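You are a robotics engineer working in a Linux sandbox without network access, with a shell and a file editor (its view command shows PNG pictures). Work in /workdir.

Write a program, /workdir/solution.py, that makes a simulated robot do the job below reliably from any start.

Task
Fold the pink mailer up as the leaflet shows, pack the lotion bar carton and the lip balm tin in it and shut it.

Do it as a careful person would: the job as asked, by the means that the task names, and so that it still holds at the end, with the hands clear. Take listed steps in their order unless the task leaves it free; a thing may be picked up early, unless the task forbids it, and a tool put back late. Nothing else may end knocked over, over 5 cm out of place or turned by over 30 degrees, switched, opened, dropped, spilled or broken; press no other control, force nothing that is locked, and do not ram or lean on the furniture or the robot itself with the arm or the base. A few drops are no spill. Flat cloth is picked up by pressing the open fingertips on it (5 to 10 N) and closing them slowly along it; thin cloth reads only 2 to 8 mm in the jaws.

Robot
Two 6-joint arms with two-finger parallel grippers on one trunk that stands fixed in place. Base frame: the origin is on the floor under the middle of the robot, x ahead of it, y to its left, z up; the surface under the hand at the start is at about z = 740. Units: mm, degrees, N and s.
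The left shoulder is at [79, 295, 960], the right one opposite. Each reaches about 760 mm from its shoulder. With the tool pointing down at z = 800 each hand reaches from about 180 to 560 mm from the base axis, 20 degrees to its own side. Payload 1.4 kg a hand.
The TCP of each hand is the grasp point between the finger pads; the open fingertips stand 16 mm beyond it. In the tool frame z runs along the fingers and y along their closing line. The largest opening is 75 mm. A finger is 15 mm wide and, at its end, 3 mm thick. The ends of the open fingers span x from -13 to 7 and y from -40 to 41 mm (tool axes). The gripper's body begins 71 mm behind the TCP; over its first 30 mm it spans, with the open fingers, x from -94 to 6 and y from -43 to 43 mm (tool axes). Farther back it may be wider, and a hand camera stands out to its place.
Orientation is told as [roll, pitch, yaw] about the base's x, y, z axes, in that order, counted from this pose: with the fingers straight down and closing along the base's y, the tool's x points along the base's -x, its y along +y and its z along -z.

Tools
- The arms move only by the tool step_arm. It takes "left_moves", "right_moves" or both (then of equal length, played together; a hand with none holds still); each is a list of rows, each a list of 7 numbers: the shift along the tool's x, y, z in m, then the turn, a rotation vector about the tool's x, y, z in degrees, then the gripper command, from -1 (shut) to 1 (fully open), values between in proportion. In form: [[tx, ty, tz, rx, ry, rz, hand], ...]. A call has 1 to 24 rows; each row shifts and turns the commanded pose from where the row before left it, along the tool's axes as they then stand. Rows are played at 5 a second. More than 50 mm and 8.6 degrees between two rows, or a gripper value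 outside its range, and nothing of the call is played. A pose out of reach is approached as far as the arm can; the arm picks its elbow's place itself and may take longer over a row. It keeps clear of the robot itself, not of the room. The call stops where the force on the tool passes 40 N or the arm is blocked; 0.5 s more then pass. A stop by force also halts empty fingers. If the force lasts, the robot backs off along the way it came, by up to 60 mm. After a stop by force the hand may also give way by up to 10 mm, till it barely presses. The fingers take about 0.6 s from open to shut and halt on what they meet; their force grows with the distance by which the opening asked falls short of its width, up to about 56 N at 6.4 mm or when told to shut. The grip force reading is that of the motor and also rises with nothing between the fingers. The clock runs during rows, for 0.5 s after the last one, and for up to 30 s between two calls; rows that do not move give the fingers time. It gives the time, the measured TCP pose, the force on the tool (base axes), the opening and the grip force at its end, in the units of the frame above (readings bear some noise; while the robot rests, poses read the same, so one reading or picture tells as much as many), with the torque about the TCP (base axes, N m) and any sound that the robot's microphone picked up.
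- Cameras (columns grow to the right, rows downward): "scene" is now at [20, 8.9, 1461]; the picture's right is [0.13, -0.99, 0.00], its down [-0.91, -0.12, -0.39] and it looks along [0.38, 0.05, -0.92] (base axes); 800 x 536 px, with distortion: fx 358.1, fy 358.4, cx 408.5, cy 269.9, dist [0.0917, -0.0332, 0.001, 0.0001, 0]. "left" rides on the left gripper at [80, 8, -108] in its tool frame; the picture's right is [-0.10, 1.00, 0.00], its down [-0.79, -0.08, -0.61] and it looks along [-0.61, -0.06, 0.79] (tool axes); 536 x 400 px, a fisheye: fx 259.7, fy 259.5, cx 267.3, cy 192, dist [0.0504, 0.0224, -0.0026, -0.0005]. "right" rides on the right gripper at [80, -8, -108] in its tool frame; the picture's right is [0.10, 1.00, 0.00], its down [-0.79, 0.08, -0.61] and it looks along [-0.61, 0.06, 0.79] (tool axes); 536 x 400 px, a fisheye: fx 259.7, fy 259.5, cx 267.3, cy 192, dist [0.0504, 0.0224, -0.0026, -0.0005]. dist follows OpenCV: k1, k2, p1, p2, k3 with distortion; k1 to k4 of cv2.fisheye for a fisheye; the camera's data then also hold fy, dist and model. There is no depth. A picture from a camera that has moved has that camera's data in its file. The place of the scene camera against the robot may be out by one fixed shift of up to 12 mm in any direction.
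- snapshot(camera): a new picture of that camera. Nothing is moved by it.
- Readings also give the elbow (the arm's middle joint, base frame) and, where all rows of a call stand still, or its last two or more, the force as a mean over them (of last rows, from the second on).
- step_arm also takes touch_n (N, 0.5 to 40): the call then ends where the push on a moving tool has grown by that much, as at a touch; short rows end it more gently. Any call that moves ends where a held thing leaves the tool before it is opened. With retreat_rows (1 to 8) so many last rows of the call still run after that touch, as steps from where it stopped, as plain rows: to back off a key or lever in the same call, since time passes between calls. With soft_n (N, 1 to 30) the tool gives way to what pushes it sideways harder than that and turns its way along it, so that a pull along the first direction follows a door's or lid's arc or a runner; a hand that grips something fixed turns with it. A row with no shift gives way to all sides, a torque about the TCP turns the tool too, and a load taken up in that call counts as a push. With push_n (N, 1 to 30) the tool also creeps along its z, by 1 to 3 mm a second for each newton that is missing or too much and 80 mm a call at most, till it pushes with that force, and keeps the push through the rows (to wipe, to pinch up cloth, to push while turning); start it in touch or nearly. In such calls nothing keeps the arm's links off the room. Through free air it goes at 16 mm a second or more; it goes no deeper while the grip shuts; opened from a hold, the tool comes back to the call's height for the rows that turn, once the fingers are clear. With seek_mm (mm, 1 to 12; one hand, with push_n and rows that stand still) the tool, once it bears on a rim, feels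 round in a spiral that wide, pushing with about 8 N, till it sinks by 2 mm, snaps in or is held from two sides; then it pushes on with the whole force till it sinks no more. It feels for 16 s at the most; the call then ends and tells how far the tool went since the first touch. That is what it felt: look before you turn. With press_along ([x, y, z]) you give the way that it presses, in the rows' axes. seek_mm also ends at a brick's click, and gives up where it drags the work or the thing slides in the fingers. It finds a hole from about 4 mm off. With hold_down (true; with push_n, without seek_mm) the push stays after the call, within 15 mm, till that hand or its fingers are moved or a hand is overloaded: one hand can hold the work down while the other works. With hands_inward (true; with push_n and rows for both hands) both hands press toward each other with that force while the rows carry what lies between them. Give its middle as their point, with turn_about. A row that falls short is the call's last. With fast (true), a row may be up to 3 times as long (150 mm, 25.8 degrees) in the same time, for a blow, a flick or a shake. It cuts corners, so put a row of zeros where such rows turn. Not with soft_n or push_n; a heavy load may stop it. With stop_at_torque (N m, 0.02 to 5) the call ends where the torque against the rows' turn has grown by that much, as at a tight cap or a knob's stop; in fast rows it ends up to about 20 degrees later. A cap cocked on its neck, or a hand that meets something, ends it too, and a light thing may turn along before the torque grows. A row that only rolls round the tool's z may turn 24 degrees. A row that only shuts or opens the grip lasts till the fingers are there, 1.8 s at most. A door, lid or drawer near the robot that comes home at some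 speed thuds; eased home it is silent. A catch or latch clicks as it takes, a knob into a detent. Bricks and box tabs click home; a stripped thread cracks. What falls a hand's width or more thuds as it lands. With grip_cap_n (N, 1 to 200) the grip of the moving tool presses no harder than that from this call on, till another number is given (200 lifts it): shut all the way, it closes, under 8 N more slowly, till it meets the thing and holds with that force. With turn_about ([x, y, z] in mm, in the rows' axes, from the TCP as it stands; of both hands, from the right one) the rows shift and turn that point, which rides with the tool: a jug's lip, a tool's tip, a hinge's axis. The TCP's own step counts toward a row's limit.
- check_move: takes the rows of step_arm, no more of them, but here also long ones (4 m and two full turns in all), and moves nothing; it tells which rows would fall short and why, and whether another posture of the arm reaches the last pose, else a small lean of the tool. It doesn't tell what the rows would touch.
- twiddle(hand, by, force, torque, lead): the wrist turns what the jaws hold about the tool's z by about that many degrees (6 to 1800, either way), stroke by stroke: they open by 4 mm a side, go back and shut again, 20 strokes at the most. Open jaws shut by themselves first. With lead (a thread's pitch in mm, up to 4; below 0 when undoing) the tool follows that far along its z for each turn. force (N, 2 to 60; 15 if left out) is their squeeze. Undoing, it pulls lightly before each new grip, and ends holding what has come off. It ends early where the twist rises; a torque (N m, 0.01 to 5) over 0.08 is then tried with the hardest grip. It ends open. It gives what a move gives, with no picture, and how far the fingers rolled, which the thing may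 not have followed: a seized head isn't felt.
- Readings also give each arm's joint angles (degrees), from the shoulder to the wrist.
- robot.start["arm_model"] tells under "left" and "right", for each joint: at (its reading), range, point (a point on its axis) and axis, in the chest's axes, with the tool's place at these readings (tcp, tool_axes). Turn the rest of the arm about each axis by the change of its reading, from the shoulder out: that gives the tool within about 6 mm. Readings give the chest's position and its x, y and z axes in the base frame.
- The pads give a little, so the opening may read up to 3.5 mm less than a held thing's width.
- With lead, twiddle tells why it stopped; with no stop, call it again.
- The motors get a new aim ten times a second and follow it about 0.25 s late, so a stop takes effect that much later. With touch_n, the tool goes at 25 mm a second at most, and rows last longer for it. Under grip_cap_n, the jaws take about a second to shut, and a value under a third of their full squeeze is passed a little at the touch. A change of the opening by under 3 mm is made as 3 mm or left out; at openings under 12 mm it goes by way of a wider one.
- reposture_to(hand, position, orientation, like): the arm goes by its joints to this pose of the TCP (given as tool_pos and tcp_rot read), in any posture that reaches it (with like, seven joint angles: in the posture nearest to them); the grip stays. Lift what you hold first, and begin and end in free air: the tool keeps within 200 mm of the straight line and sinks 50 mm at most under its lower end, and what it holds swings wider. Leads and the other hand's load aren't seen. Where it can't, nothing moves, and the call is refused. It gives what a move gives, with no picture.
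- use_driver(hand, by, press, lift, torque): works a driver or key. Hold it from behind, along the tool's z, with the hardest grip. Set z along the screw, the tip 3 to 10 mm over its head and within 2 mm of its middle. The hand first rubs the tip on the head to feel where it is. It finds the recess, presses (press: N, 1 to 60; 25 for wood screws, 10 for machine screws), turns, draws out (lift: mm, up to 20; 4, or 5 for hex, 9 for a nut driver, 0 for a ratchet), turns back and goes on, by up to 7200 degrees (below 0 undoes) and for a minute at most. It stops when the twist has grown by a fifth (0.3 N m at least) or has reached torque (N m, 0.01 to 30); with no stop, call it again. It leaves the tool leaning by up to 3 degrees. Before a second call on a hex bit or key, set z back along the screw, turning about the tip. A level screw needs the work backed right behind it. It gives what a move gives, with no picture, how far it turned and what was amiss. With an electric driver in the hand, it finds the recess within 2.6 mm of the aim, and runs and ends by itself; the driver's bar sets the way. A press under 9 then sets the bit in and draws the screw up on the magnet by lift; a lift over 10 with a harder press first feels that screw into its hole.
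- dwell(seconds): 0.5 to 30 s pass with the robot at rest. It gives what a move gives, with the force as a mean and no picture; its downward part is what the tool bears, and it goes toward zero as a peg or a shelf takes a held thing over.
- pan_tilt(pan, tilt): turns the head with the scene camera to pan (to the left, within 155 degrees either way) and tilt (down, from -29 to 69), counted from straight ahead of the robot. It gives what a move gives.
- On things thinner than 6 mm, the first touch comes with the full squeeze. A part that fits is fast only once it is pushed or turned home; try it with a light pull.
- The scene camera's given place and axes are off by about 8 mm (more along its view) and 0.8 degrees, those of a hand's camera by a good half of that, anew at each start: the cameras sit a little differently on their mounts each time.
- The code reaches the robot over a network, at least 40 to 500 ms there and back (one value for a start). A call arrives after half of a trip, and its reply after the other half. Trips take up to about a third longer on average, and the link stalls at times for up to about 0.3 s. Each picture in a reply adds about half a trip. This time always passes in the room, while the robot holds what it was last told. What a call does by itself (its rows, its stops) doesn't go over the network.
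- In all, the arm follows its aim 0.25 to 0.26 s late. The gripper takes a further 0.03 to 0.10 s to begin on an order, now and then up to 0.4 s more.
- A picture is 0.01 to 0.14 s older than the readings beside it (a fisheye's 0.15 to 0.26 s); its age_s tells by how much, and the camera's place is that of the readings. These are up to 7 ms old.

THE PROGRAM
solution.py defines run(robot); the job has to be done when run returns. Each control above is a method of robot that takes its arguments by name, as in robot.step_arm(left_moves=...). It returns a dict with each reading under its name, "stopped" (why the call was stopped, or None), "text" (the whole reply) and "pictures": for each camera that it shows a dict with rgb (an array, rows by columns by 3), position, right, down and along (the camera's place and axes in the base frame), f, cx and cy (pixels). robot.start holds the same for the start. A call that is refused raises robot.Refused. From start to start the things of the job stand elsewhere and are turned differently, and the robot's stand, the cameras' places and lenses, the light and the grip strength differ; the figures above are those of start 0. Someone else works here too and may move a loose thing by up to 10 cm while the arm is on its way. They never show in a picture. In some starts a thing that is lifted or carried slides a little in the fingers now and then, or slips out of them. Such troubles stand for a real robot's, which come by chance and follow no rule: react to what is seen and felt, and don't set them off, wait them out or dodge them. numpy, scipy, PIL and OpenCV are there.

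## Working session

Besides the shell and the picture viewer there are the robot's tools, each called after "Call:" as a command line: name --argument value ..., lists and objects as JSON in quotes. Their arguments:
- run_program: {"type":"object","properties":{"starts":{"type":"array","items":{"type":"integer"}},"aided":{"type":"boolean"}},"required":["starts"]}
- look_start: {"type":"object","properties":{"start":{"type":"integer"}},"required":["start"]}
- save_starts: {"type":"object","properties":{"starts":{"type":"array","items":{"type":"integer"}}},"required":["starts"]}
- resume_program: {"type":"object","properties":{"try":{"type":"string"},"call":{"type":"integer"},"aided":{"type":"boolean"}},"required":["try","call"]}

Start 0 reads:
time: 0.0
left_tool_pos: [330.1, 219.0, 979.8]
left_tcp_rot: [0.4, -0.3, -0.4]
left_contact_force: [0.3, 0.5, -0.5]
left_moment: [0.01, -0.01, 0.0]
left_grip_width: 75.0
left_gripper_force: 0.0
left_joint angles: [14.8, 11.3, 0.0, 92.1, 76.4, 90.5, 14.3]
left_elbow: [128.9, 282.0, 1219.0]
right_tool_pos: [324.0, -73.9, 951.4]
right_tcp_rot: [0.1, -0.2, 0.9]
right_contact_force: [-0.6, -0.1, -0.1]
right_moment: [-0.01, -0.04, -0.03]
right_grip_width: 75.0
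right_gripper_force: 0.0
right_joint angles: [36.4, 24.5, 0.0, 81.2, 74.1, 90.1, 35.5]
right_elbow: [164.0, -223.0, 1200.0]
chest position: [0.2, 0.0, 959.9]
chest axes: [[1.0, 0.0004, 0.0], [-0.0004, 1.0, 0.0], [0.0, 0.0, 1.0]]
head pan, tilt: [7.7, 67.2]
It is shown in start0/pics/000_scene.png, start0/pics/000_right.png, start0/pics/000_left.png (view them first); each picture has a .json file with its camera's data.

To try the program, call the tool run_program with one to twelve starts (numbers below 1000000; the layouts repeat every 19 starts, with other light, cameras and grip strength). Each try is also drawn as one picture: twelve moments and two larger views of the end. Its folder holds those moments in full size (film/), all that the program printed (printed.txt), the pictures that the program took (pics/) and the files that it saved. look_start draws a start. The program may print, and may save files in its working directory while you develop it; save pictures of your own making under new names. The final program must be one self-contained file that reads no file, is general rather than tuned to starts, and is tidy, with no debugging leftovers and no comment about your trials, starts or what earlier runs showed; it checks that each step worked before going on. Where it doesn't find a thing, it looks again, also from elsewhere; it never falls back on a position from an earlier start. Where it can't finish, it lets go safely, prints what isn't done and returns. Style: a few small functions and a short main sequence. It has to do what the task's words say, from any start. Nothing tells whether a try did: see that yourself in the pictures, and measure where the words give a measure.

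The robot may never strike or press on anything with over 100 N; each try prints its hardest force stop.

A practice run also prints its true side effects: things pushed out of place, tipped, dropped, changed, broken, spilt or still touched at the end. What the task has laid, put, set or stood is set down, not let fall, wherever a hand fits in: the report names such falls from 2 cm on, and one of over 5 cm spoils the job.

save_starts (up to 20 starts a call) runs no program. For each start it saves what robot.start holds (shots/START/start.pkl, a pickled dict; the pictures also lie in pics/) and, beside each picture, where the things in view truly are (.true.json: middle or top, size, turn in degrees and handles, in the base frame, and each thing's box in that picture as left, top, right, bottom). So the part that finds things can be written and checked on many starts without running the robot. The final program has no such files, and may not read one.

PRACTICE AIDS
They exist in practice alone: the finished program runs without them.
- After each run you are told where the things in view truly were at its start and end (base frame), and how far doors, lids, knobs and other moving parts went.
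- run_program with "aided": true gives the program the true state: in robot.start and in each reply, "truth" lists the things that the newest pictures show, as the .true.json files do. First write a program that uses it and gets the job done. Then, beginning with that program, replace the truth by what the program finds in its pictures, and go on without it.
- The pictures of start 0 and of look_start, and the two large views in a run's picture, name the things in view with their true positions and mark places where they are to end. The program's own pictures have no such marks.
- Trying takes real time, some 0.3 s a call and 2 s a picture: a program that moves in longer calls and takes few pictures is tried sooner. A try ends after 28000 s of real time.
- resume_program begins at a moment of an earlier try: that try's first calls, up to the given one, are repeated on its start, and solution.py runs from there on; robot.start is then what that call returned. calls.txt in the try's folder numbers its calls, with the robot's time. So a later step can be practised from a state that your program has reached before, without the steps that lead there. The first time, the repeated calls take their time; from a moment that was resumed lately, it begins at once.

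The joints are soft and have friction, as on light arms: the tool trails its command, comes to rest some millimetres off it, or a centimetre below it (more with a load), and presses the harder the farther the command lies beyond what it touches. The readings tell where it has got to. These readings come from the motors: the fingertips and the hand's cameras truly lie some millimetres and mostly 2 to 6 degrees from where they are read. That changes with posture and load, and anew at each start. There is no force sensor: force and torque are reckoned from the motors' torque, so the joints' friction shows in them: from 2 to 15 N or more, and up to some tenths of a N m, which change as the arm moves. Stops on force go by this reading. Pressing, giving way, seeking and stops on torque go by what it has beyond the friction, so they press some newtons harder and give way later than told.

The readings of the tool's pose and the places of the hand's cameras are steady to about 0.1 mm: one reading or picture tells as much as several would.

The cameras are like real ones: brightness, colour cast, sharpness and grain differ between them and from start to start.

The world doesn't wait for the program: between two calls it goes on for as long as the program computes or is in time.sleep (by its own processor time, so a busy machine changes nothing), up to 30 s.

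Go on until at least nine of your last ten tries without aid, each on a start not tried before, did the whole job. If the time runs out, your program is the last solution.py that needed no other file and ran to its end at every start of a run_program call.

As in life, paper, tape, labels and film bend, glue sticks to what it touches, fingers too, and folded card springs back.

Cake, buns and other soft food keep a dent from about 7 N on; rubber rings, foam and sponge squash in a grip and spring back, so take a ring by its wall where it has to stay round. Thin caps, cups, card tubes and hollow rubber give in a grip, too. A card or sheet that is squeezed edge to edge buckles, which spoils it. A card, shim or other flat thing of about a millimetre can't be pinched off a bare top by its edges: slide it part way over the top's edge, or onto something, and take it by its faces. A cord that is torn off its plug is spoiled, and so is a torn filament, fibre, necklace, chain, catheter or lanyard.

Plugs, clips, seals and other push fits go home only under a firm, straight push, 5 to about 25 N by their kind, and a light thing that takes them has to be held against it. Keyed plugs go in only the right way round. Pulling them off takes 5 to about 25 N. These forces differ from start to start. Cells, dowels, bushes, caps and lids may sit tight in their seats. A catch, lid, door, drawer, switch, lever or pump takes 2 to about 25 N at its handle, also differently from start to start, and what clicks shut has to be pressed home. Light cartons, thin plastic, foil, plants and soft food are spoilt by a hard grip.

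```bash
cd /workdir; ls -laR . | head -50; for f in start0/pics/*.json; do echo $f; cat $f; echo; done; nproc; free -g; python3 -V
```

```text
.:
total 16
drwxr-xr-x  4 agent agent 4096 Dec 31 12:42 .
drwxr-xr-x 22 root  root  4096 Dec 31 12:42 ..
drwxr-xr-x  2 agent agent 4096 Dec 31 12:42 pics
drwxr-xr-x  3 agent agent 4096 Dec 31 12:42 start0

./pics:
total 8
drwxr-xr-x 2 agent agent 4096 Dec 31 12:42 .
drwxr-xr-x 4 agent agent 4096 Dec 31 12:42 ..

./start0:
total 12
drwxr-xr-x 3 agent agent 4096 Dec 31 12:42 .
drwxr-xr-x 4 agent agent 4096 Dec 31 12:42 ..
drwxr-xr-x 2 agent agent 4096 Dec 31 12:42 pics

./start0/pics:
total 1184
drwxr-xr-x 2 agent agent   4096 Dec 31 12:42 .
drwxr-xr-x 3 agent agent   4096 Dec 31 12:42 ..
-rw-r--r-- 1 agent agent    271 Jan  1  1970 000_left.json
-rw-r--r-- 1 agent agent 295366 Jan  1  1970 000_left.png
-rw-r--r-- 1 agent agent    272 Jan  1  1970 000_right.json
-rw-r--r-- 1 agent agent 269163 Jan  1  1970 000_right.png
-rw-r--r-- 1 agent agent    270 Jan  1  1970 000_scene.json
-rw-r--r-- 1 agent agent 618734 Jan  1  1970 000_scene.png
start0/pics/000_left.json
{"position": [250.4, 226.3, 1087.1], "right": [0.1058, 0.9943, 0.0064], "down": [0.784, -0.0874, 0.6147], "along": [0.6117, -0.06, -0.7888], "f": 259.7, "cx": 267.3, "cy": 192.0, "fy": 259.5, "dist": [0.0504, 0.0224, -0.0026, -0.0005], "model": "fisheye", "age_s": 0.206}
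start0/pics/000_right.json
{"position": [244.6, -82.1, 1058.1], "right": [-0.1127, 0.9936, -0.0008], "down": [0.7835, 0.0894, 0.6149], "along": [0.6111, 0.0687, -0.7885], "f": 259.7, "cx": 267.3, "cy": 192.0, "fy": 259.5, "dist": [0.0504, 0.0224, -0.0026, -0.0005], "model": "fisheye", "age_s": 0.2}
start0/pics/000_scene.json
{"position": [20.0, 8.9, 1461.0], "right": [0.1344, -0.9909, 0.0], "down": [-0.9135, -0.1239, -0.3875], "along": [0.3839, 0.0521, -0.9219], "f": 358.1, "cx": 408.5, "cy": 269.9, "fy": 358.4, "dist": [0.0917, -0.0332, 0.001, 0.0001, 0], "model": "radial", "age_s": 0.025}
2
               total        used        free      shared  buff/cache   available
Mem:               3           0           3           0           0           3
Swap:              0           0           0
Python 3.13.15
```

View /workdir/start0/pics/000_scene.png

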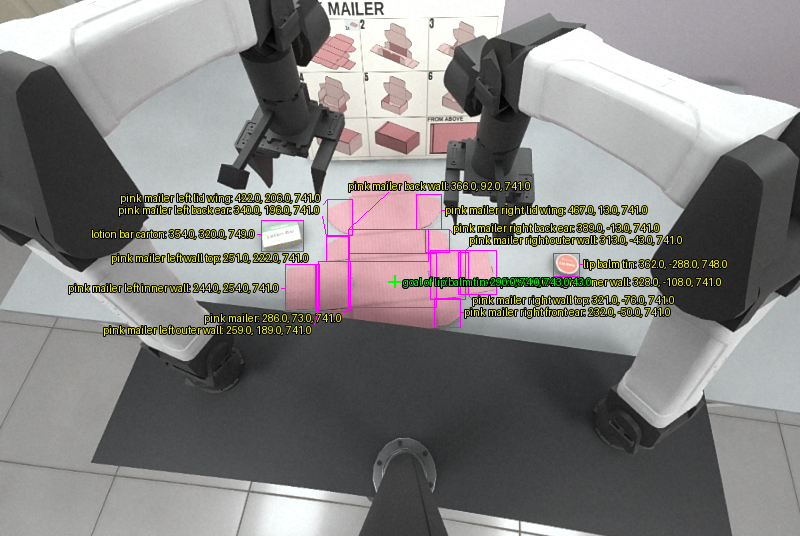

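View /workdir/start0/pics/000_right.png

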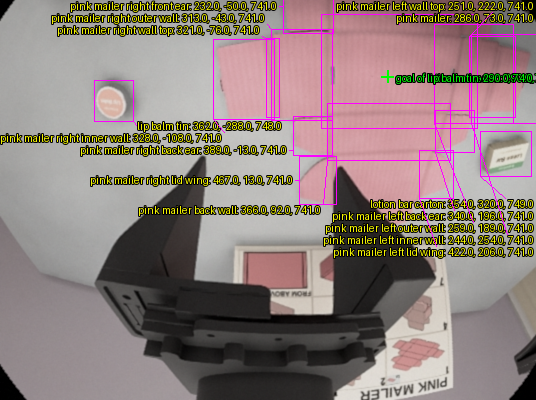

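View /workdir/start0/pics/000_left.png

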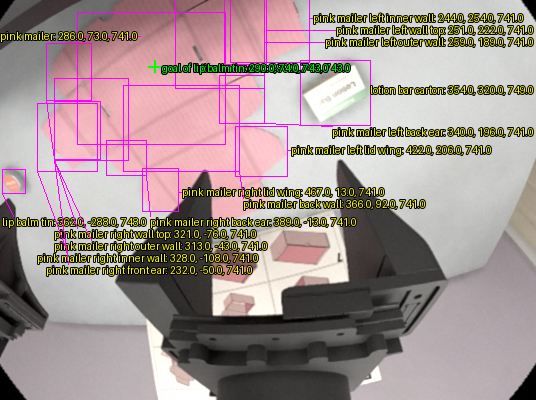

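Call:
save_starts --starts '[0,1,2,3,4,5,6,7,8,9,10,11,12,13,14,15,16,17,18]'

```text
shots/0: start.pkl, pics/000_scene.true.json, pics/000_right.true.json, pics/000_left.true.json
shots/1: start.pkl, pics/000_scene.true.json, pics/000_right.true.json, pics/000_left.true.json
shots/2: start.pkl, pics/000_scene.true.json, pics/000_right.true.json, pics/000_left.true.json
shots/3: start.pkl, pics/000_scene.true.json, pics/000_right.true.json, pics/000_left.true.json
shots/4: start.pkl, pics/000_scene.true.json, pics/000_right.true.json, pics/000_left.true.json
shots/5: start.pkl, pics/000_scene.true.json, pics/000_right.true.json, pics/000_left.true.json
shots/6: start.pkl, pics/000_scene.true.json, pics/000_right.true.json, pics/000_left.true.json
shots/7: start.pkl, pics/000_scene.true.json, pics/000_right.true.json, pics/000_left.true.json
shots/8: start.pkl, pics/000_scene.true.json, pics/000_right.true.json, pics/000_left.true.json
shots/9: start.pkl, pics/000_scene.true.json, pics/000_right.true.json, pics/000_left.true.json
shots/10: start.pkl, pics/000_scene.true.json, pics/000_right.true.json, pics/000_left.true.json
shots/11: start.pkl, pics/000_scene.true.json, pics/000_right.true.json, pics/000_left.true.json
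shots/12: start.pkl, pics/000_scene.true.json, pics/000_right.true.json, pics/000_left.true.json
shots/13: start.pkl, pics/000_scene.true.json, pics/000_right.true.json, pics/000_left.true.json
shots/14: start.pkl, pics/000_scene.true.json, pics/000_right.true.json, pics/000_left.true.json
shots/15: start.pkl, pics/000_scene.true.json, pics/000_right.true.json, pics/000_left.true.json
shots/16: start.pkl, pics/000_scene.true.json, pics/000_right.true.json, pics/000_left.true.json
shots/17: start.pkl, pics/000_scene.true.json, pics/000_right.true.json, pics/000_left.true.json
shots/18: start.pkl, pics/000_scene.true.json, pics/000_right.true.json, pics/000_left.true.json
```

```bash
cd /workdir; ls -R shots/0; cat shots/0/pics/000_scene.true.json; echo; python3 -c "
import pickle
d=pickle.load(open('shots/0/start.pkl','rb'))
for k,v in d.items():
    if k=='pictures':
        for c,p in v.items(): print(c,{kk:(vv if kk!='rgb' else vv.shape) for kk,vv in p.items()})
    else: print(k,v)
"; pip list 2>/dev/null
```

```text
shots/0:
pics
start.pkl

shots/0/pics:
000_left.json
000_left.png
000_left.true.json
000_right.json
000_right.png
000_right.true.json
000_scene.json
000_scene.png
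000_scene.true.json
{"time_s": 0.0, "things": [{"name": "pink mailer", "centre": [286.0, 73.0, 741.0], "size": [176.0, 103.0, 3.0], "yaw": -77.0, "tilt": 0, "foot_top_z": [740.0, 743.0], "box": [348, 253, 436, 307]}, {"name": "lotion bar carton", "centre": [354.0, 320.0, 749.0], "size": [78.0, 48.0, 19.0], "yaw": -67.0, "tilt": 0, "foot_top_z": [740.0, 759.0], "box": [261, 220, 303, 251]}, {"name": "pink mailer inside", "top": [290.0, 74.0, 743.0], "size": [132.0, 76.0], "yaw": -77.0}, {"name": "lip balm tin", "centre": [362.0, -288.0, 748.0], "size": [47.0, 47.0, 17.0], "yaw": -95.0, "tilt": 0, "foot_top_z": [740.0, 757.0], "box": [553, 253, 579, 276]}, {"name": "pink mailer right wall top", "centre": [321.0, -76.0, 741.0], "moves": "turns", "axis": [-0.97, -0.23, 0.0], "pivot": [320.0, -73.0, 741.0], "now": -0.0, "shut_open": [90.0, 0.0], "box": [458, 252, 468, 294]}, {"name": "pink mailer right outer wall", "centre": [313.0, -43.0, 741.0], "moves": "turns", "axis": [-0.97, -0.23, 0.0], "pivot": [306.0, -13.0, 741.0], "now": -0.0, "shut_open": [90.0, 0.0], "box": [430, 250, 465, 299]}, {"name": "pink mailer right inner wall", "centre": [328.0, -108.0, 741.0], "handles": [[333.0, -130.0, 741.0]], "moves": "turns", "axis": [-0.97, -0.23, 0.0], "pivot": [321.0, -79.0, 741.0], "now": -0.0, "shut_open": [90.0, 0.0], "box": [460, 250, 496, 294]}, {"name": "pink mailer right back ear", "centre": [389.0, -13.0, 741.0], "handles": [[389.0, -31.0, 741.0]], "moves": "turns", "axis": [-0.97, -0.23, 0.0], "pivot": [386.0, 9.0, 741.0], "now": 0.0, "shut_open": [90.0, 0.0], "box": [425, 229, 449, 252]}, {"name": "pink mailer right front ear", "centre": [232.0, -50.0, 741.0], "handles": [[240.0, -66.0, 741.0]], "moves": "turns", "axis": [-0.97, -0.23, 0.0], "pivot": [225.0, -29.0, 741.0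], "now": -0.0, "shut_open": [90.0, 0.0], "box": [434, 298, 460, 327]}, {"name": "pink mailer left back ear", "centre": [340.0, 196.0, 741.0], "handles": [[332.0, 211.0, 741.0]], "moves": "turns", "axis": [0.97, 0.23, 0.0], "pivot": [347.0, 174.0, 741.0], "now": 0.0, "shut_open": [90.0, 0.0], "box": [326, 236, 349, 261]}, {"name": "pink mailer left wall top", "centre": [251.0, 222.0, 741.0], "moves": "turns", "axis": [0.97, 0.23, 0.0], "pivot": [252.0, 218.0, 741.0], "now": -0.0, "shut_open": [90.0, 0.0], "box": [315, 264, 319, 309]}, {"name": "pink mailer left outer wall", "centre": [259.0, 189.0, 741.0], "moves": "turns", "axis": [0.97, 0.23, 0.0], "pivot": [266.0, 159.0, 741.0], "now": -0.0, "shut_open": [90.0, 0.0], "box": [318, 261, 350, 311]}, {"name": "pink mailer left inner wall", "centre": [244.0, 254.0, 741.0], "handles": [[239.0, 276.0, 741.0]], "moves": "turns", "axis": [0.97, 0.23, 0.0], "pivot": [251.0, 225.0, 741.0], "now": -0.0, "shut_open": [90.0, 0.0], "box": [285, 264, 316, 311]}, {"name": "pink mailer left lid wing", "centre": [422.0, 206.0, 741.0], "handles": [[426.0, 230.0, 741.0]], "moves": "turns", "axis": [0.97, 0.23, 0.0], "pivot": [425.0, 184.0, 741.0], "now": 0.0, "shut_open": [90.0, 0.0], "box": [327, 199, 352, 235]}, {"name": "pink mailer right lid wing", "centre": [467.0, 13.0, 741.0], "handles": [[481.0, -6.0, 741.0]], "moves": "turns", "axis": [-0.97, -0.23, 0.0], "pivot": [460.0, 34.0, 741.0], "now": 0.0, "shut_open": [90.0, 0.0], "box": [416, 194, 441, 229]}, {"name": "pink mailer back wall", "centre": [366.0, 92.0, 741.0], "moves": "turns", "axis": [0.23, -0.97, 0.0], "pivot": [336.0, 85.0, 741.0], "now": -0.0, "shut_open": [90.0, 0.0], "box": [348, 229, 428, 261]}]}
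stopped None
text time: 0.0
left_tool_pos: [330.1, 219.0, 979.8]
left_tcp_rot: [0.4, -0.3, -0.4]
left_contact_force: [0.3, 0.5, -0.5]
left_moment: [0.01, -0.01, 0.0]
left_grip_width: 75.0
left_gripper_force: 0.0
left_joint angles: [14.8, 11.3, 0.0, 92.1, 76.4, 90.5, 14.3]
left_elbow: [128.9, 282.0, 1219.0]
right_tool_pos: [324.0, -73.9, 951.4]
right_tcp_rot: [0.1, -0.2, 0.9]
right_contact_force: [-0.6, -0.1, -0.1]
right_moment: [-0.01, -0.04, -0.03]
right_grip_width: 75.0
right_gripper_force: 0.0
right_joint angles: [36.4, 24.5, 0.0, 81.2, 74.1, 90.1, 35.5]
right_elbow: [164.0, -223.0, 1200.0]
chest position: [0.2, 0.0, 959.9]
chest axes: [[1.0, 0.0004, 0.0], [-0.0004, 1.0, 0.0], [0.0, 0.0, 1.0]]
head pan, tilt: [7.7, 67.2]
time 0.0
left_tool_pos [330.1, 219.0, 979.8]
left_tcp_rot [0.4, -0.3, -0.4]
left_contact_force [0.3, 0.5, -0.5]
left_moment [0.01, -0.01, 0.0]
left_grip_width 75.0
left_gripper_force 0.0
left_joint angles [14.8, 11.3, 0.0, 92.1, 76.4, 90.5, 14.3]
left_elbow [128.9, 282.0, 1219.0]
right_tool_pos [324.0, -73.9, 951.4]
right_tcp_rot [0.1, -0.2, 0.9]
right_contact_force [-0.6, -0.1, -0.1]
right_moment [-0.01, -0.04, -0.03]
right_grip_width 75.0
right_gripper_force 0.0
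right_joint angles [36.4, 24.5, 0.0, 81.2, 74.1, 90.1, 35.5]
right_elbow [164.0, -223.0, 1200.0]
chest position [0.2, 0.0, 959.9]
chest axes [[1.0, 0.0004, 0.0], [-0.0004, 1.0, 0.0], [0.0, 0.0, 1.0]]
head pan, tilt [7.7, 67.2]
scene {'position': array([  20. ,    8.9, 1461. ]), 'right': array([ 0.1344, -0.9909,  0.    ]), 'down': array([-0.9135, -0.1239, -0.3875]), 'along': array([ 0.3839,  0.0521, -0.9219]), 'f': 358.1, 'cx': 408.5, 'cy': 269.9, 'fy': 358.4, 'dist': array([ 0.0917, -0.0332,  0.001 ,  0.0001,  0.    ]), 'model': 'radial', 'age_s': 0.025, 'rgb': (536, 800, 3)}
right {'position': array([ 244.6,  -82.1, 1058.1]), 'right': array([-1.127e-01,  9.936e-01, -8.000e-04]), 'down': array([0.7835, 0.0894, 0.6149]), 'along': array([ 0.6111,  0.0687, -0.7885]), 'f': 259.7, 'cx': 267.3, 'cy': 192.0, 'fy': 259.5, 'dist': array([ 0.0504,  0.0224, -0.0026, -0.0005]), 'model': 'fisheye', 'age_s': 0.2, 'rgb': (400, 536, 3)}
left {'position': array([ 250.4,  226.3, 1087.1]), 'right': array([0.1058, 0.9943, 0.0064]), 'down': array([ 0.784 , -0.0874,  0.6147]), 'along': array([ 0.6117, -0.06  , -0.7888]), 'f': 259.7, 'cx': 267.3, 'cy': 192.0, 'fy': 259.5, 'dist': array([ 0.0504,  0.0224, -0.0026, -0.0005]), 'model': 'fisheye', 'age_s': 0.206, 'rgb': (400, 536, 3)}
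arm_model {'left': {'at': [14.79, 11.32, 0.0, 92.12, 76.42, 90.48, 14.33], 'range': [[-148.0, 173.0], [-88.0, 118.0], [0.0, 0.0], [2.0, 175.0], [-88.0, 88.0], [2.0, 178.0], [-118.0, 118.0]], 'point': [[60.0, 300.0, -40.9], [79.3, 294.9, 0.0], [79.3, 294.9, 0.0], [129.4, 281.6, 258.9], [373.3, 217.3, 260.3], [411.7, 207.2, 186.4], [373.6, 217.5, 151.0]], 'axis': [[0.0, 0.0, -1.0], [0.2552, 0.9669, 0.0], [0.0, 0.0, 0.0], [0.2552, 0.9669, 0.0], [0.2552, 0.9669, 0.0], [0.9669, -0.2552, 0.0025], [-0.0046, -0.0074, 1.0]], 'slides': [False, False, False, False, False, False, False], 'tcp': [330.3, 218.8, 19.8], 'tool_axes': [[-1.0, 0.008, -0.0045], [0.0079, 0.9999, 0.0075], [0.0046, 0.0074, -1.0]]}, 'right': {'at': [36.39, 24.48, 0.0, 81.18, 74.11, 90.09, 35.49], 'range': [[-148.0, 173.0], [-88.0, 118.0], [0.0, 0.0], [2.0, 175.0], [-88.0, 88.0], [2.0, 178.0], [-118.0, 118.0]], 'point': [[60.0, -300.0, -40.9], [76.1, -288.1, 0.0], [76.1, -288.1, 0.0], [164.1, -223.2, 240.3], [367.1, -73.7, 231.9], [399.1, -50.1, 158.1], [367.5, -73.5, 122.6]], 'axis': [[0.0, 0.0, 1.0], [-0.5932, 0.805, 0.0], [0.0, 0.0, 0.0], [-0.5932, 0.805, 0.0], [-0.5932, 0.805, 0.0], [-0.805, -0.5932, -0.004], [0.0042, 0.0011, -1.0]], 'slides': [False, False, False, False, False, False, False], 'tcp': [324.1, -74.0, -8.6], 'tool_axes': [[-0.9999, -0.0157, -0.0042], [-0.0157, 0.9999, 0.0011], [0.0042, 0.0011, -1.0]]}}
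```

View /workdir/shots/0/pics/000_scene.png

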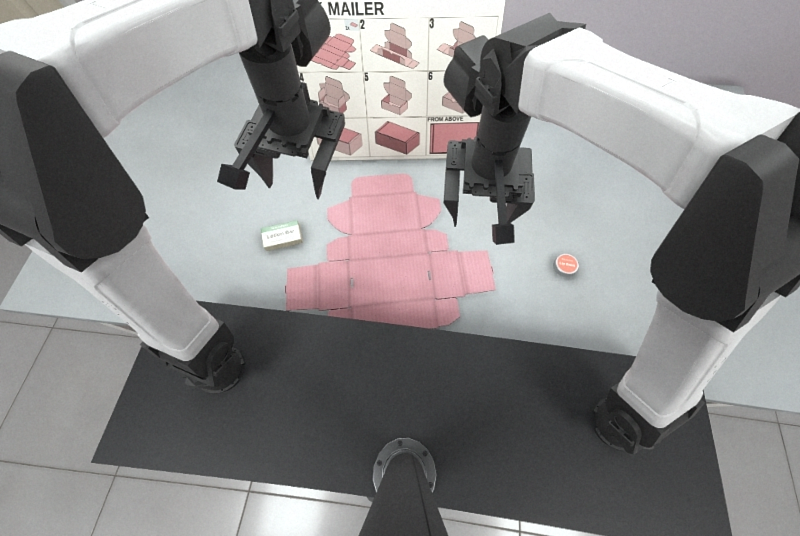

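```bash
cd /workdir; cat > /tmp/a.py <<'E'
import json,glob,pickle
from PIL import Image
for s in range(19):
    T={}
    for c in ('scene','left','right'):
        for t in json.load(open(f'shots/{s}/pics/000_{c}.true.json'))['things']: T[t['name']]=t
    d=pickle.load(open(f'shots/{s}/start.pkl','rb'))
    print(s,[ (n[:8],T[n]['centre'],T[n]['size'],T[n]['yaw']) for n in T if 'size' in T[n] and 'centre' in T[n]], d['chest position'], d['head pan, tilt'])
    print('    ',d['left_tool_pos'],d['right_tool_pos'], len(T))
names=set()
for s in range(19):
    for c in ('scene','left','right'):
        for t in json.load(open(f'shots/{s}/pics/000_{c}.true.json'))['things']: names.add(t['name'])
print(names)
W=Image.new('RGB',(4*500,5*335))
for s in range(19):
    W.paste(Image.open(f'shots/{s}/pics/000_scene.png').crop((150,0,650,335)),((s%4)*500,(s//4)*335))
W.save('/tmp/all.png')
E
python3 /tmp/a.py
```

```text
0 [('pink mai', [286.0, 73.0, 741.0], [176.0, 103.0, 3.0], -77.0), ('lotion b', [354.0, 320.0, 749.0], [78.0, 48.0, 19.0], -67.0), ('lip balm', [362.0, -288.0, 748.0], [47.0, 47.0, 17.0], -95.0)] [0.2, 0.0, 959.9] [7.7, 67.2]
     [330.1, 219.0, 979.8] [324.0, -73.9, 951.4] 16
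1 [('pink mai', [363.0, -16.0, 741.0], [176.0, 103.0, 3.0], -82.0), ('lotion b', [462.0, 233.0, 749.0], [78.0, 48.0, 19.0], -62.0), ('lip balm', [494.0, -371.0, 748.0], [47.0, 47.0, 17.0], -109.0)] [-0.1, 0.1, 959.9] [-5.3, 55.9]
     [276.3, 444.3, 1011.7] [304.8, -548.0, 955.0] 10
2 [('pink mai', [314.0, 91.0, 741.0], [176.0, 103.0, 3.0], -97.0), ('lotion b', [415.0, 339.0, 749.0], [78.0, 48.0, 19.0], -85.0), ('lip balm', [442.0, -291.0, 748.0], [47.0, 47.0, 17.0], -63.0)] [0.2, 0.3, 960.1] [4.2, 58.9]
     [334.0, 273.2, 950.8] [261.0, -74.4, 976.2] 16
3 [('pink mai', [383.0, 40.0, 741.0], [176.0, 103.0, 3.0], -87.0), ('lotion b', [511.0, 355.0, 749.0], [78.0, 48.0, 19.0], -98.0), ('lip balm', [510.0, -287.0, 748.0], [47.0, 47.0, 17.0], -111.0)] [0.0, 0.0, 959.9] [3.0, 61.5]
     [304.9, 548.3, 952.0] [274.8, -444.8, 977.3] 10
4 [('pink mai', [407.0, 9.0, 741.0], [176.0, 103.0, 3.0], -100.0), ('lotion b', [462.0, 334.0, 749.0], [78.0, 48.0, 19.0], -61.0), ('lip balm', [483.0, -285.0, 748.0], [47.0, 47.0, 17.0], -87.0)] [0.0, -0.0, 960.0] [2.8, 60.6]
     [306.8, 132.1, 952.1] [268.2, -458.1, 949.1] 16
5 [('pink mai', [448.0, -75.0, 741.0], [176.0, 103.0, 3.0], -62.0), ('lotion b', [542.0, 263.0, 749.0], [78.0, 48.0, 19.0], -123.0), ('lip balm', [557.0, -346.0, 748.0], [47.0, 47.0, 17.0], -69.0)] [0.0, -0.0, 960.0] [-0.9, 56.9]
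     [317.1, 96.7, 951.9] [241.4, -488.0, 999.2] 16
6 [('pink mai', [391.0, -99.0, 741.0], [176.0, 103.0, 3.0], -109.0), ('lotion b', [503.0, 255.0, 749.0], [78.0, 48.0, 19.0], -74.0), ('lip balm', [514.0, -352.0, 748.0], [47.0, 47.0, 17.0], -105.0)] [-0.1, 0.0, 960.0] [-7.6, 61.0]
     [325.1, 82.8, 951.0] [233.3, -500.8, 1012.8] 16
7 [('pink mai', [451.0, -112.0, 741.0], [176.0, 103.0, 3.0], -119.0), ('lotion b', [564.0, 212.0, 749.0], [78.0, 48.0, 19.0], -99.0), ('lip balm', [575.0, -368.0, 748.0], [47.0, 47.0, 17.0], -84.0)] [-0.0, 0.0, 959.9] [-8.2, 55.2]
     [289.8, 420.9, 948.4] [277.9, -571.3, 952.2] 8
8 [('pink mai', [464.0, -68.0, 741.0], [176.0, 103.0, 3.0], -63.0), ('lotion b', [591.0, 256.0, 749.0], [78.0, 48.0, 19.0], -73.0), ('lip balm', [595.0, -347.0, 748.0], [47.0, 47.0, 17.0], -105.0)] [0.0, 0.0, 960.0] [-3.6, 50.6]
     [348.9, 494.3, 952.0] [299.0, -554.1, 953.0] 6
9 [('pink mai', [376.0, 88.0, 741.0], [176.0, 103.0, 3.0], -115.0), ('lotion b', [458.0, 422.0, 749.0], [78.0, 48.0, 19.0], -90.0), ('lip balm', [448.0, -248.0, 748.0], [47.0, 47.0, 17.0], -100.0)] [0.1, -0.1, 960.2] [9.1, 62.1]
     [226.0, 505.1, 1005.1] [265.7, -73.8, 1004.0] 16
10 [('pink mai', [324.0, -11.0, 741.0], [176.0, 103.0, 3.0], -89.0), ('lotion b', [431.0, 224.0, 749.0], [78.0, 48.0, 19.0], -102.0), ('lip balm', [450.0, -359.0, 748.0], [47.0, 47.0, 17.0], -93.0)] [-0.0, -0.2, 959.9] [-6.4, 63.7]
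     [276.8, 445.2, 1012.1] [347.5, -184.2, 951.0] 16
11 [('pink mai', [315.0, -3.0, 741.0], [176.0, 103.0, 3.0], -95.0), ('lotion b', [417.0, 217.0, 749.0], [78.0, 48.0, 19.0], -107.0), ('lip balm', [409.0, -377.0, 748.0], [47.0, 47.0, 17.0], -104.0)] [0.1, -0.0, 960.0] [8.9, 65.5]
     [306.2, 133.9, 1002.0] [332.5, -212.4, 991.6] 16
12 [('pink mai', [332.0, -109.0, 741.0], [176.0, 103.0, 3.0], -82.0), ('lotion b', [442.0, 267.0, 749.0], [78.0, 48.0, 19.0], -100.0), ('lip balm', [446.0, -362.0, 748.0], [47.0, 47.0, 17.0], -123.0)] [0.1, -0.0, 959.9] [-5.4, 68.8]
     [366.1, 459.0, 953.4] [270.5, -576.4, 953.0] 9
13 [('pink mai', [354.0, 34.0, 741.0], [176.0, 103.0, 3.0], -98.0), ('lotion b', [469.0, 363.0, 749.0], [78.0, 48.0, 19.0], -80.0), ('lip balm', [492.0, -287.0, 748.0], [47.0, 47.0, 17.0], -94.0)] [0.2, -0.2, 960.0] [3.3, 59.5]
     [250.6, 483.9, 969.6] [318.4, -92.0, 951.5] 16
14 [('pink mai', [419.0, -83.0, 741.0], [176.0, 103.0, 3.0], -67.0), ('lotion b', [443.0, 299.0, 749.0], [78.0, 48.0, 19.0], -100.0), ('lip balm', [470.0, -336.0, 748.0], [47.0, 47.0, 17.0], -76.0)] [0.1, 0.0, 960.0] [-6.3, 54.2]
     [311.9, 121.2, 998.5] [295.0, -557.2, 953.0] 16
15 [('pink mai', [343.0, 109.0, 741.0], [176.0, 103.0, 3.0], -117.0), ('lotion b', [438.0, 383.0, 749.0], [78.0, 48.0, 19.0], -123.0), ('lip balm', [441.0, -247.0, 748.0], [47.0, 47.0, 17.0], -92.0)] [0.1, -0.1, 959.9] [9.8, 59.3]
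     [266.5, 581.0, 953.2] [323.1, -75.6, 951.2] 16
16 [('pink mai', [345.0, -4.0, 741.0], [176.0, 103.0, 3.0], -87.0), ('lotion b', [459.0, 332.0, 749.0], [78.0, 48.0, 19.0], -81.0), ('lip balm', [450.0, -263.0, 748.0], [47.0, 47.0, 17.0], -105.0)] [-0.0, -0.1, 960.0] [11.6, 67.8]
     [259.0, 470.4, 999.9] [267.7, -457.5, 1002.5] 12
17 [('pink mai', [380.0, -68.0, 741.0], [176.0, 103.0, 3.0], -82.0), ('lotion b', [500.0, 229.0, 749.0], [78.0, 48.0, 19.0], -60.0), ('lip balm', [487.0, -373.0, 748.0], [47.0, 47.0, 17.0], -109.0)] [-0.1, -0.1, 960.2] [-11.3, 60.7]
     [324.9, 80.5, 952.3] [236.1, -498.1, 979.6] 16
18 [('pink mai', [342.0, 69.0, 741.0], [176.0, 103.0, 3.0], -100.0), ('lotion b', [443.0, 364.0, 749.0], [78.0, 48.0, 19.0], -81.0), ('lip balm', [447.0, -297.0, 748.0], [47.0, 47.0, 17.0], -79.0)] [0.0, 0.1, 960.0] [9.7, 67.8]
     [236.8, 489.4, 1012.2] [352.0, -481.9, 951.5] 9
{'pink mailer right outer wall', 'pink mailer left inner wall', 'lip balm tin', 'pink mailer', 'pink mailer right inner wall', 'pink mailer right front ear', 'lotion bar carton', 'pink mailer back wall', 'pink mailer right wall top', 'pink mailer right lid wing', 'pink mailer left back ear', 'pink mailer lid', 'pink mailer left lid wing', 'pink mailer front wall', 'pink mailer left outer wall', 'pink mailer tuck flap', 'pink mailer left wall top', 'pink mailer inside', 'pink mailer left front ear', 'pink mailer right back ear'}
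```

View /tmp/all.png

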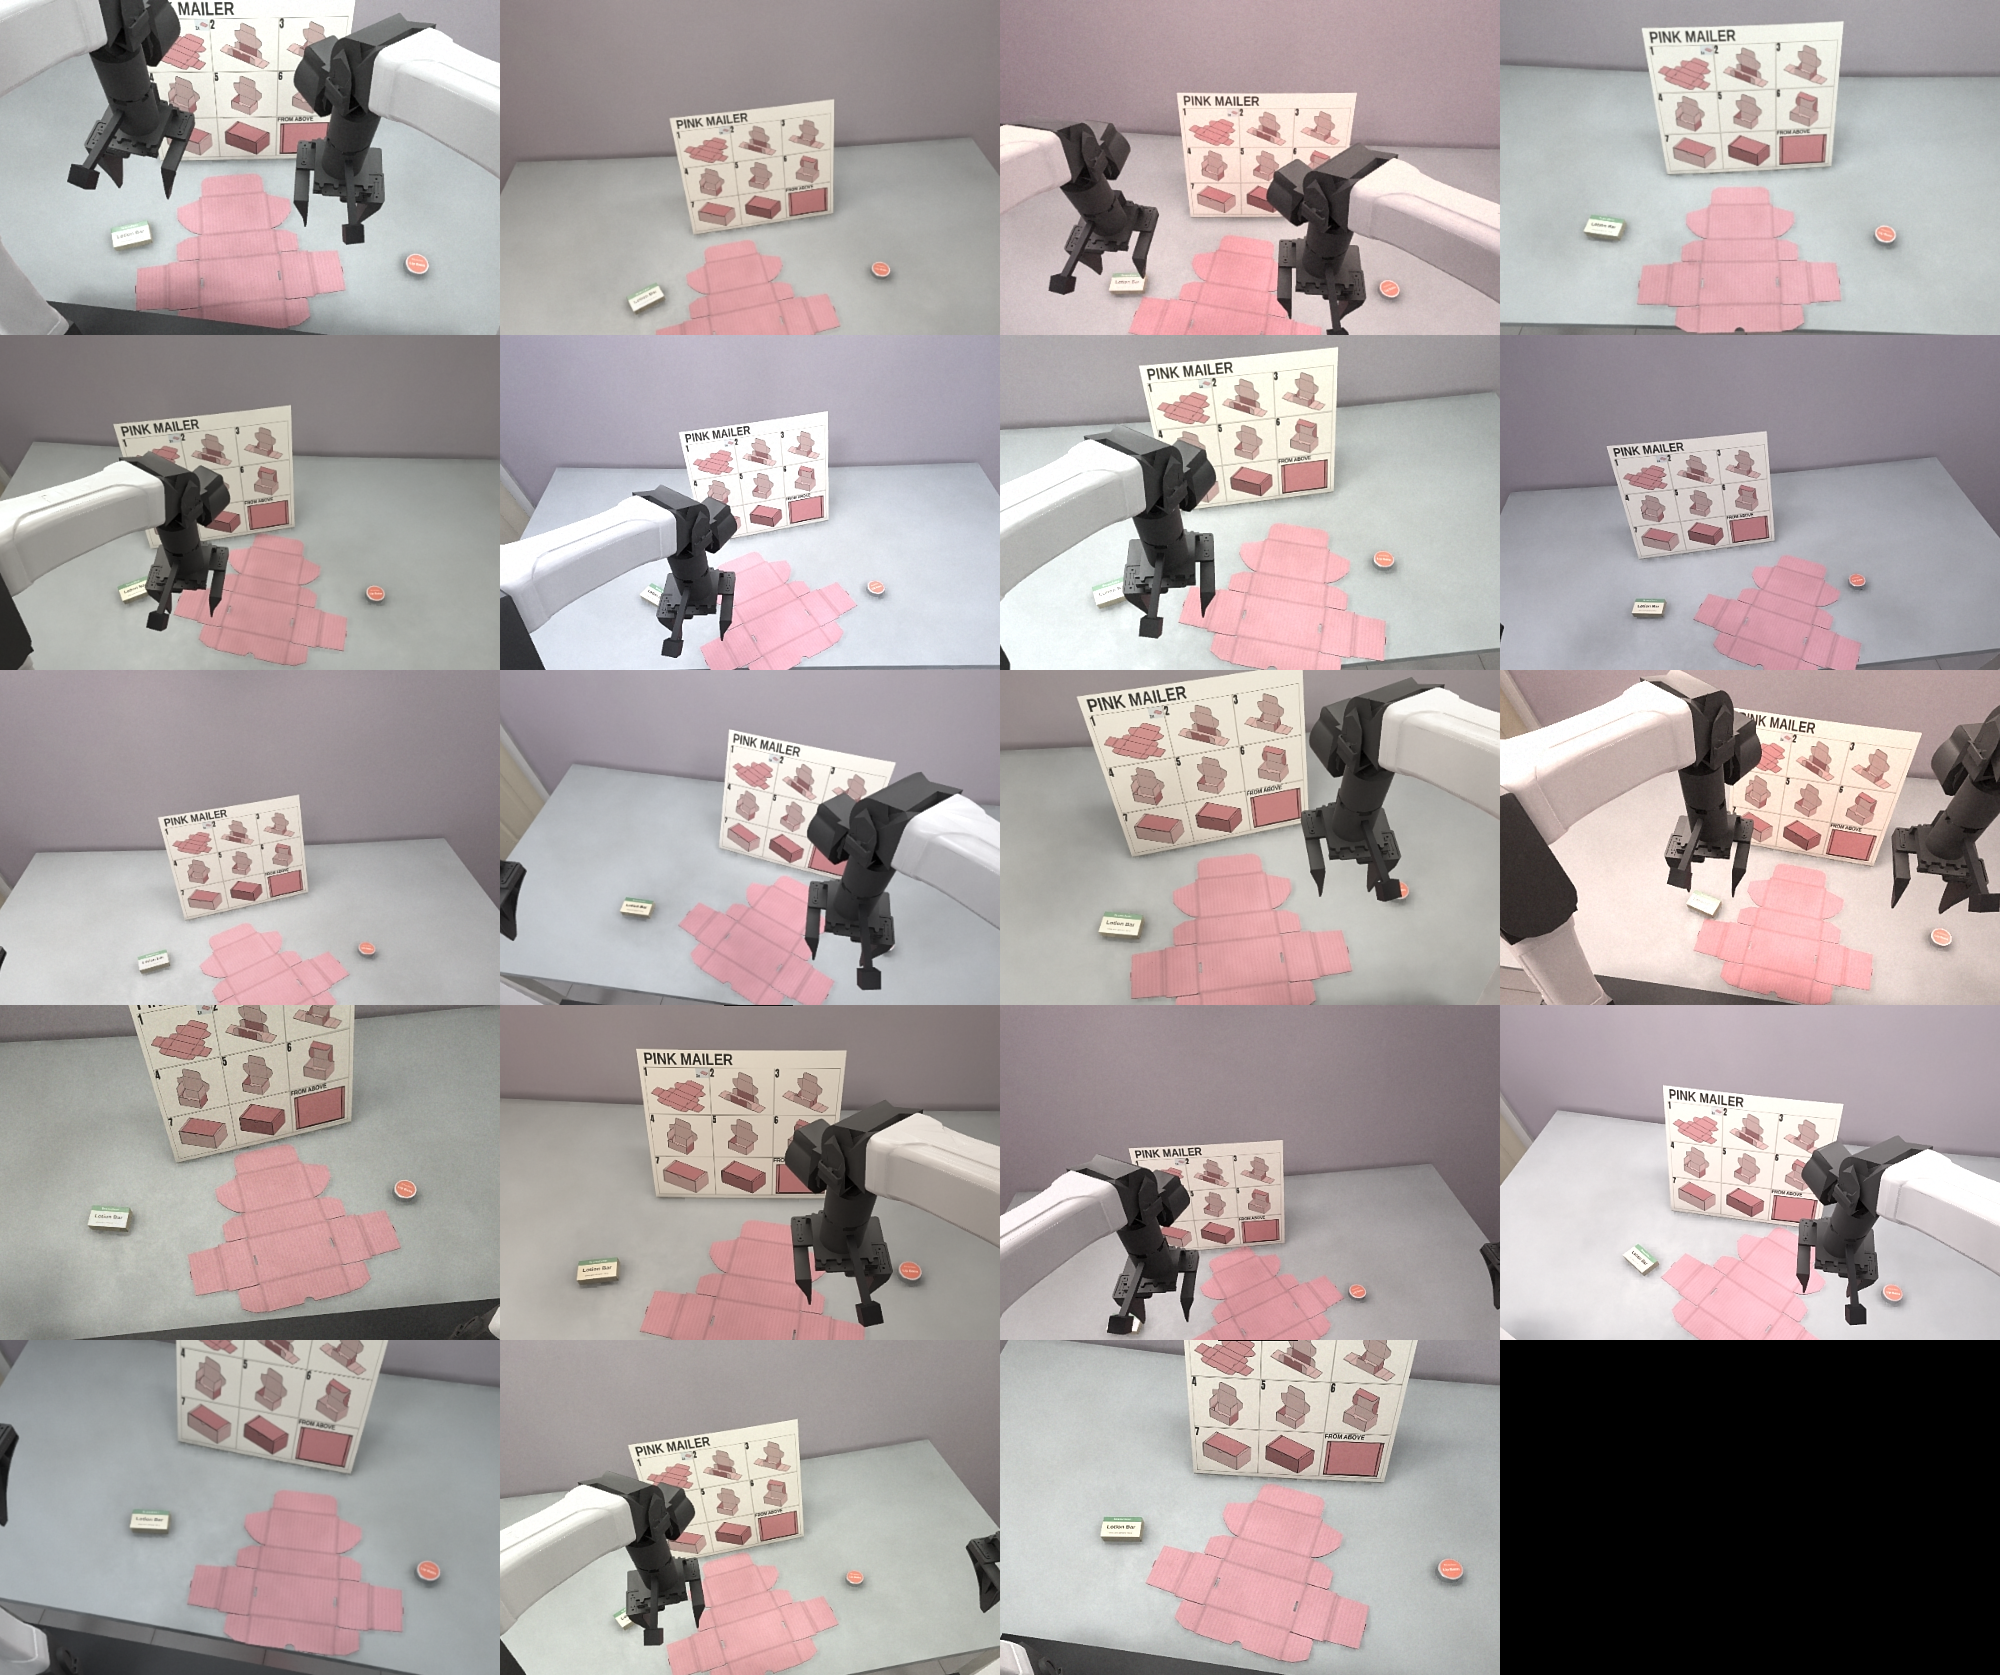

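```bash
cd /workdir; cat > /tmp/a.py <<'E'
import json,glob,pickle,numpy as np
from PIL import Image
from collections import defaultdict
Image.open('shots/10/pics/000_scene.png').crop((230,0,480,200)).resize((1500,1200),Image.LANCZOS).save('/tmp/leaf.png')
G=defaultdict(lambda:defaultdict(list))
for s in range(19):
    T={}
    for c in ('scene','left','right'):
        for t in json.load(open(f'shots/{s}/pics/000_{c}.true.json'))['things']: T[t['name']]=t
    m=T['pink mailer']; a=np.radians(m['yaw']+90); R=np.array([[np.cos(a),np.sin(a),0],[-np.sin(a),np.cos(a),0],[0,0,1]])
    for n,t in T.items():
        if 'mailer' not in n: continue
        for k in ('centre','pivot','top'):
            if k in t: G[n][k].append(R@(np.array(t[k])-m['centre']))
        if 'handles' in t: G[n]['h'].append(R@(np.array(t['handles'][0])-m['centre']))
        if 'axis' in t: G[n]['axis'].append(R@np.array(t['axis'])); G[n]['so'].append(t['shut_open']); G[n]['now'].append([t['now']])
for n in sorted(G):
    print(n,{k:(np.round(np.mean(v,0),1).tolist(),len(v)) for k,v in G[n].items()})
E
python3 /tmp/a.py
```

```text
pink mailer {'centre': ([0.0, 0.0, 0.0], 19)}
pink mailer back wall {'centre': ([82.4, -0.1, 0.0], 10), 'pivot': ([51.6, 0.0, 0.0], 10), 'axis': ([0.0, -1.0, 0.0], 10), 'so': ([90.0, 0.0], 10), 'now': ([0.0], 10)}
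pink mailer front wall {'centre': ([-81.5, -0.2, 0.0], 11), 'pivot': ([-51.6, -0.2, 0.0], 11), 'axis': ([-0.0, 1.0, 0.0], 11), 'so': ([90.0, 0.0], 11), 'now': ([0.0], 11)}
pink mailer inside {'top': ([4.0, -0.0, 2.0], 19)}
pink mailer left back ear {'centre': ([80.4, 107.5, 0.0], 12), 'pivot': ([82.6, 84.8, 0.0], 12), 'h': ([76.5, 124.3, 0.0], 12), 'axis': ([1.0, 0.0, 0.0], 12), 'so': ([90.0, 0.0], 12), 'now': ([0.0], 12)}
pink mailer left front ear {'centre': ([-80.7, 107.4, 0.0], 12), 'pivot': ([-82.9, 84.7, 0.0], 12), 'h': ([-77.0, 124.3, 0.0], 12), 'axis': ([1.0, 0.0, 0.0], 12), 'so': ([90.0, 0.0], 12), 'now': ([0.0], 12)}
pink mailer left inner wall {'centre': ([-0.2, 185.7, 0.0], 14), 'pivot': ([-0.2, 156.2, 0.0], 14), 'h': ([-0.3, 208.2, 0.0], 14), 'axis': ([1.0, 0.0, 0.0], 14), 'so': ([90.0, 0.0], 14), 'now': ([0.0], 14)}
pink mailer left lid wing {'centre': ([162.4, 99.3, 0.0], 8), 'pivot': ([160.8, 77.1, 0.0], 8), 'h': ([172.4, 121.1, 0.0], 8), 'axis': ([1.0, -0.0, 0.0], 8), 'so': ([90.0, 0.0], 8), 'now': ([0.0], 8)}
pink mailer left outer wall {'centre': ([-0.1, 119.0, 0.0], 14), 'pivot': ([-0.2, 88.4, 0.0], 14), 'axis': ([1.0, 0.0, 0.0], 14), 'so': ([90.0, 0.0], 14), 'now': ([0.0], 14)}
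pink mailer left wall top {'centre': ([-0.2, 152.8, 0.0], 12), 'pivot': ([-0.1, 149.3, 0.0], 12), 'axis': ([1.0, 0.0, 0.0], 12), 'so': ([90.0, 0.0], 12), 'now': ([0.0], 12)}
pink mailer lid {'centre': ([162.6, -0.3, 0.0], 8), 'pivot': ([112.7, -0.2, 0.0], 8), 'axis': ([-0.0, -1.0, 0.0], 8), 'so': ([90.0, 0.0], 8), 'now': ([0.0], 8)}
pink mailer right back ear {'centre': ([80.8, -107.6, 0.0], 11), 'pivot': ([82.8, -85.0, 0.0], 11), 'h': ([76.8, -124.5, 0.0], 11), 'axis': ([-1.0, 0.0, 0.0], 11), 'so': ([90.0, 0.0], 11), 'now': ([0.0], 11)}
pink mailer right front ear {'centre': ([-80.5, -107.7, 0.0], 16), 'pivot': ([-82.7, -85.1, 0.0], 16), 'h': ([-76.8, -124.5, 0.0], 16), 'axis': ([-1.0, -0.0, 0.0], 16), 'so': ([90.0, 0.0], 16), 'now': ([0.0], 16)}
pink mailer right inner wall {'centre': ([0.5, -185.9, 0.0], 15), 'pivot': ([0.4, -156.1, 0.0], 15), 'h': ([0.4, -208.3, 0.0], 15), 'axis': ([-1.0, -0.0, 0.0], 15), 'so': ([90.0, 0.0], 15), 'now': ([0.0], 15)}
pink mailer right lid wing {'centre': ([162.9, -99.0, 0.0], 6), 'pivot': ([161.1, -77.0, 0.0], 6), 'h': ([172.8, -120.7, 0.0], 6), 'axis': ([-1.0, -0.0, 0.0], 6), 'so': ([90.0, 0.0], 6), 'now': ([0.0], 6)}
pink mailer right outer wall {'centre': ([-0.0, -119.2, 0.0], 15), 'pivot': ([-0.1, -88.4, 0.0], 15), 'axis': ([-1.0, -0.0, 0.0], 15), 'so': ([90.0, 0.0], 15), 'now': ([0.0], 15)}
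pink mailer right wall top {'centre': ([0.1, -152.9, 0.0], 14), 'pivot': ([0.4, -149.4, 0.0], 14), 'axis': ([-1.0, -0.0, 0.0], 14), 'so': ([90.0, 0.0], 14), 'now': ([0.0], 14)}
pink mailer tuck flap {'centre': ([239.4, 0.9, 0.0], 2), 'pivot': ([212.0, 0.3, 0.0], 2), 'h': ([259.0, 0.6, 0.0], 2), 'axis': ([0.0, -1.0, 0.0], 2), 'so': ([90.0, 0.0], 2), 'now': ([0.0], 2)}
```

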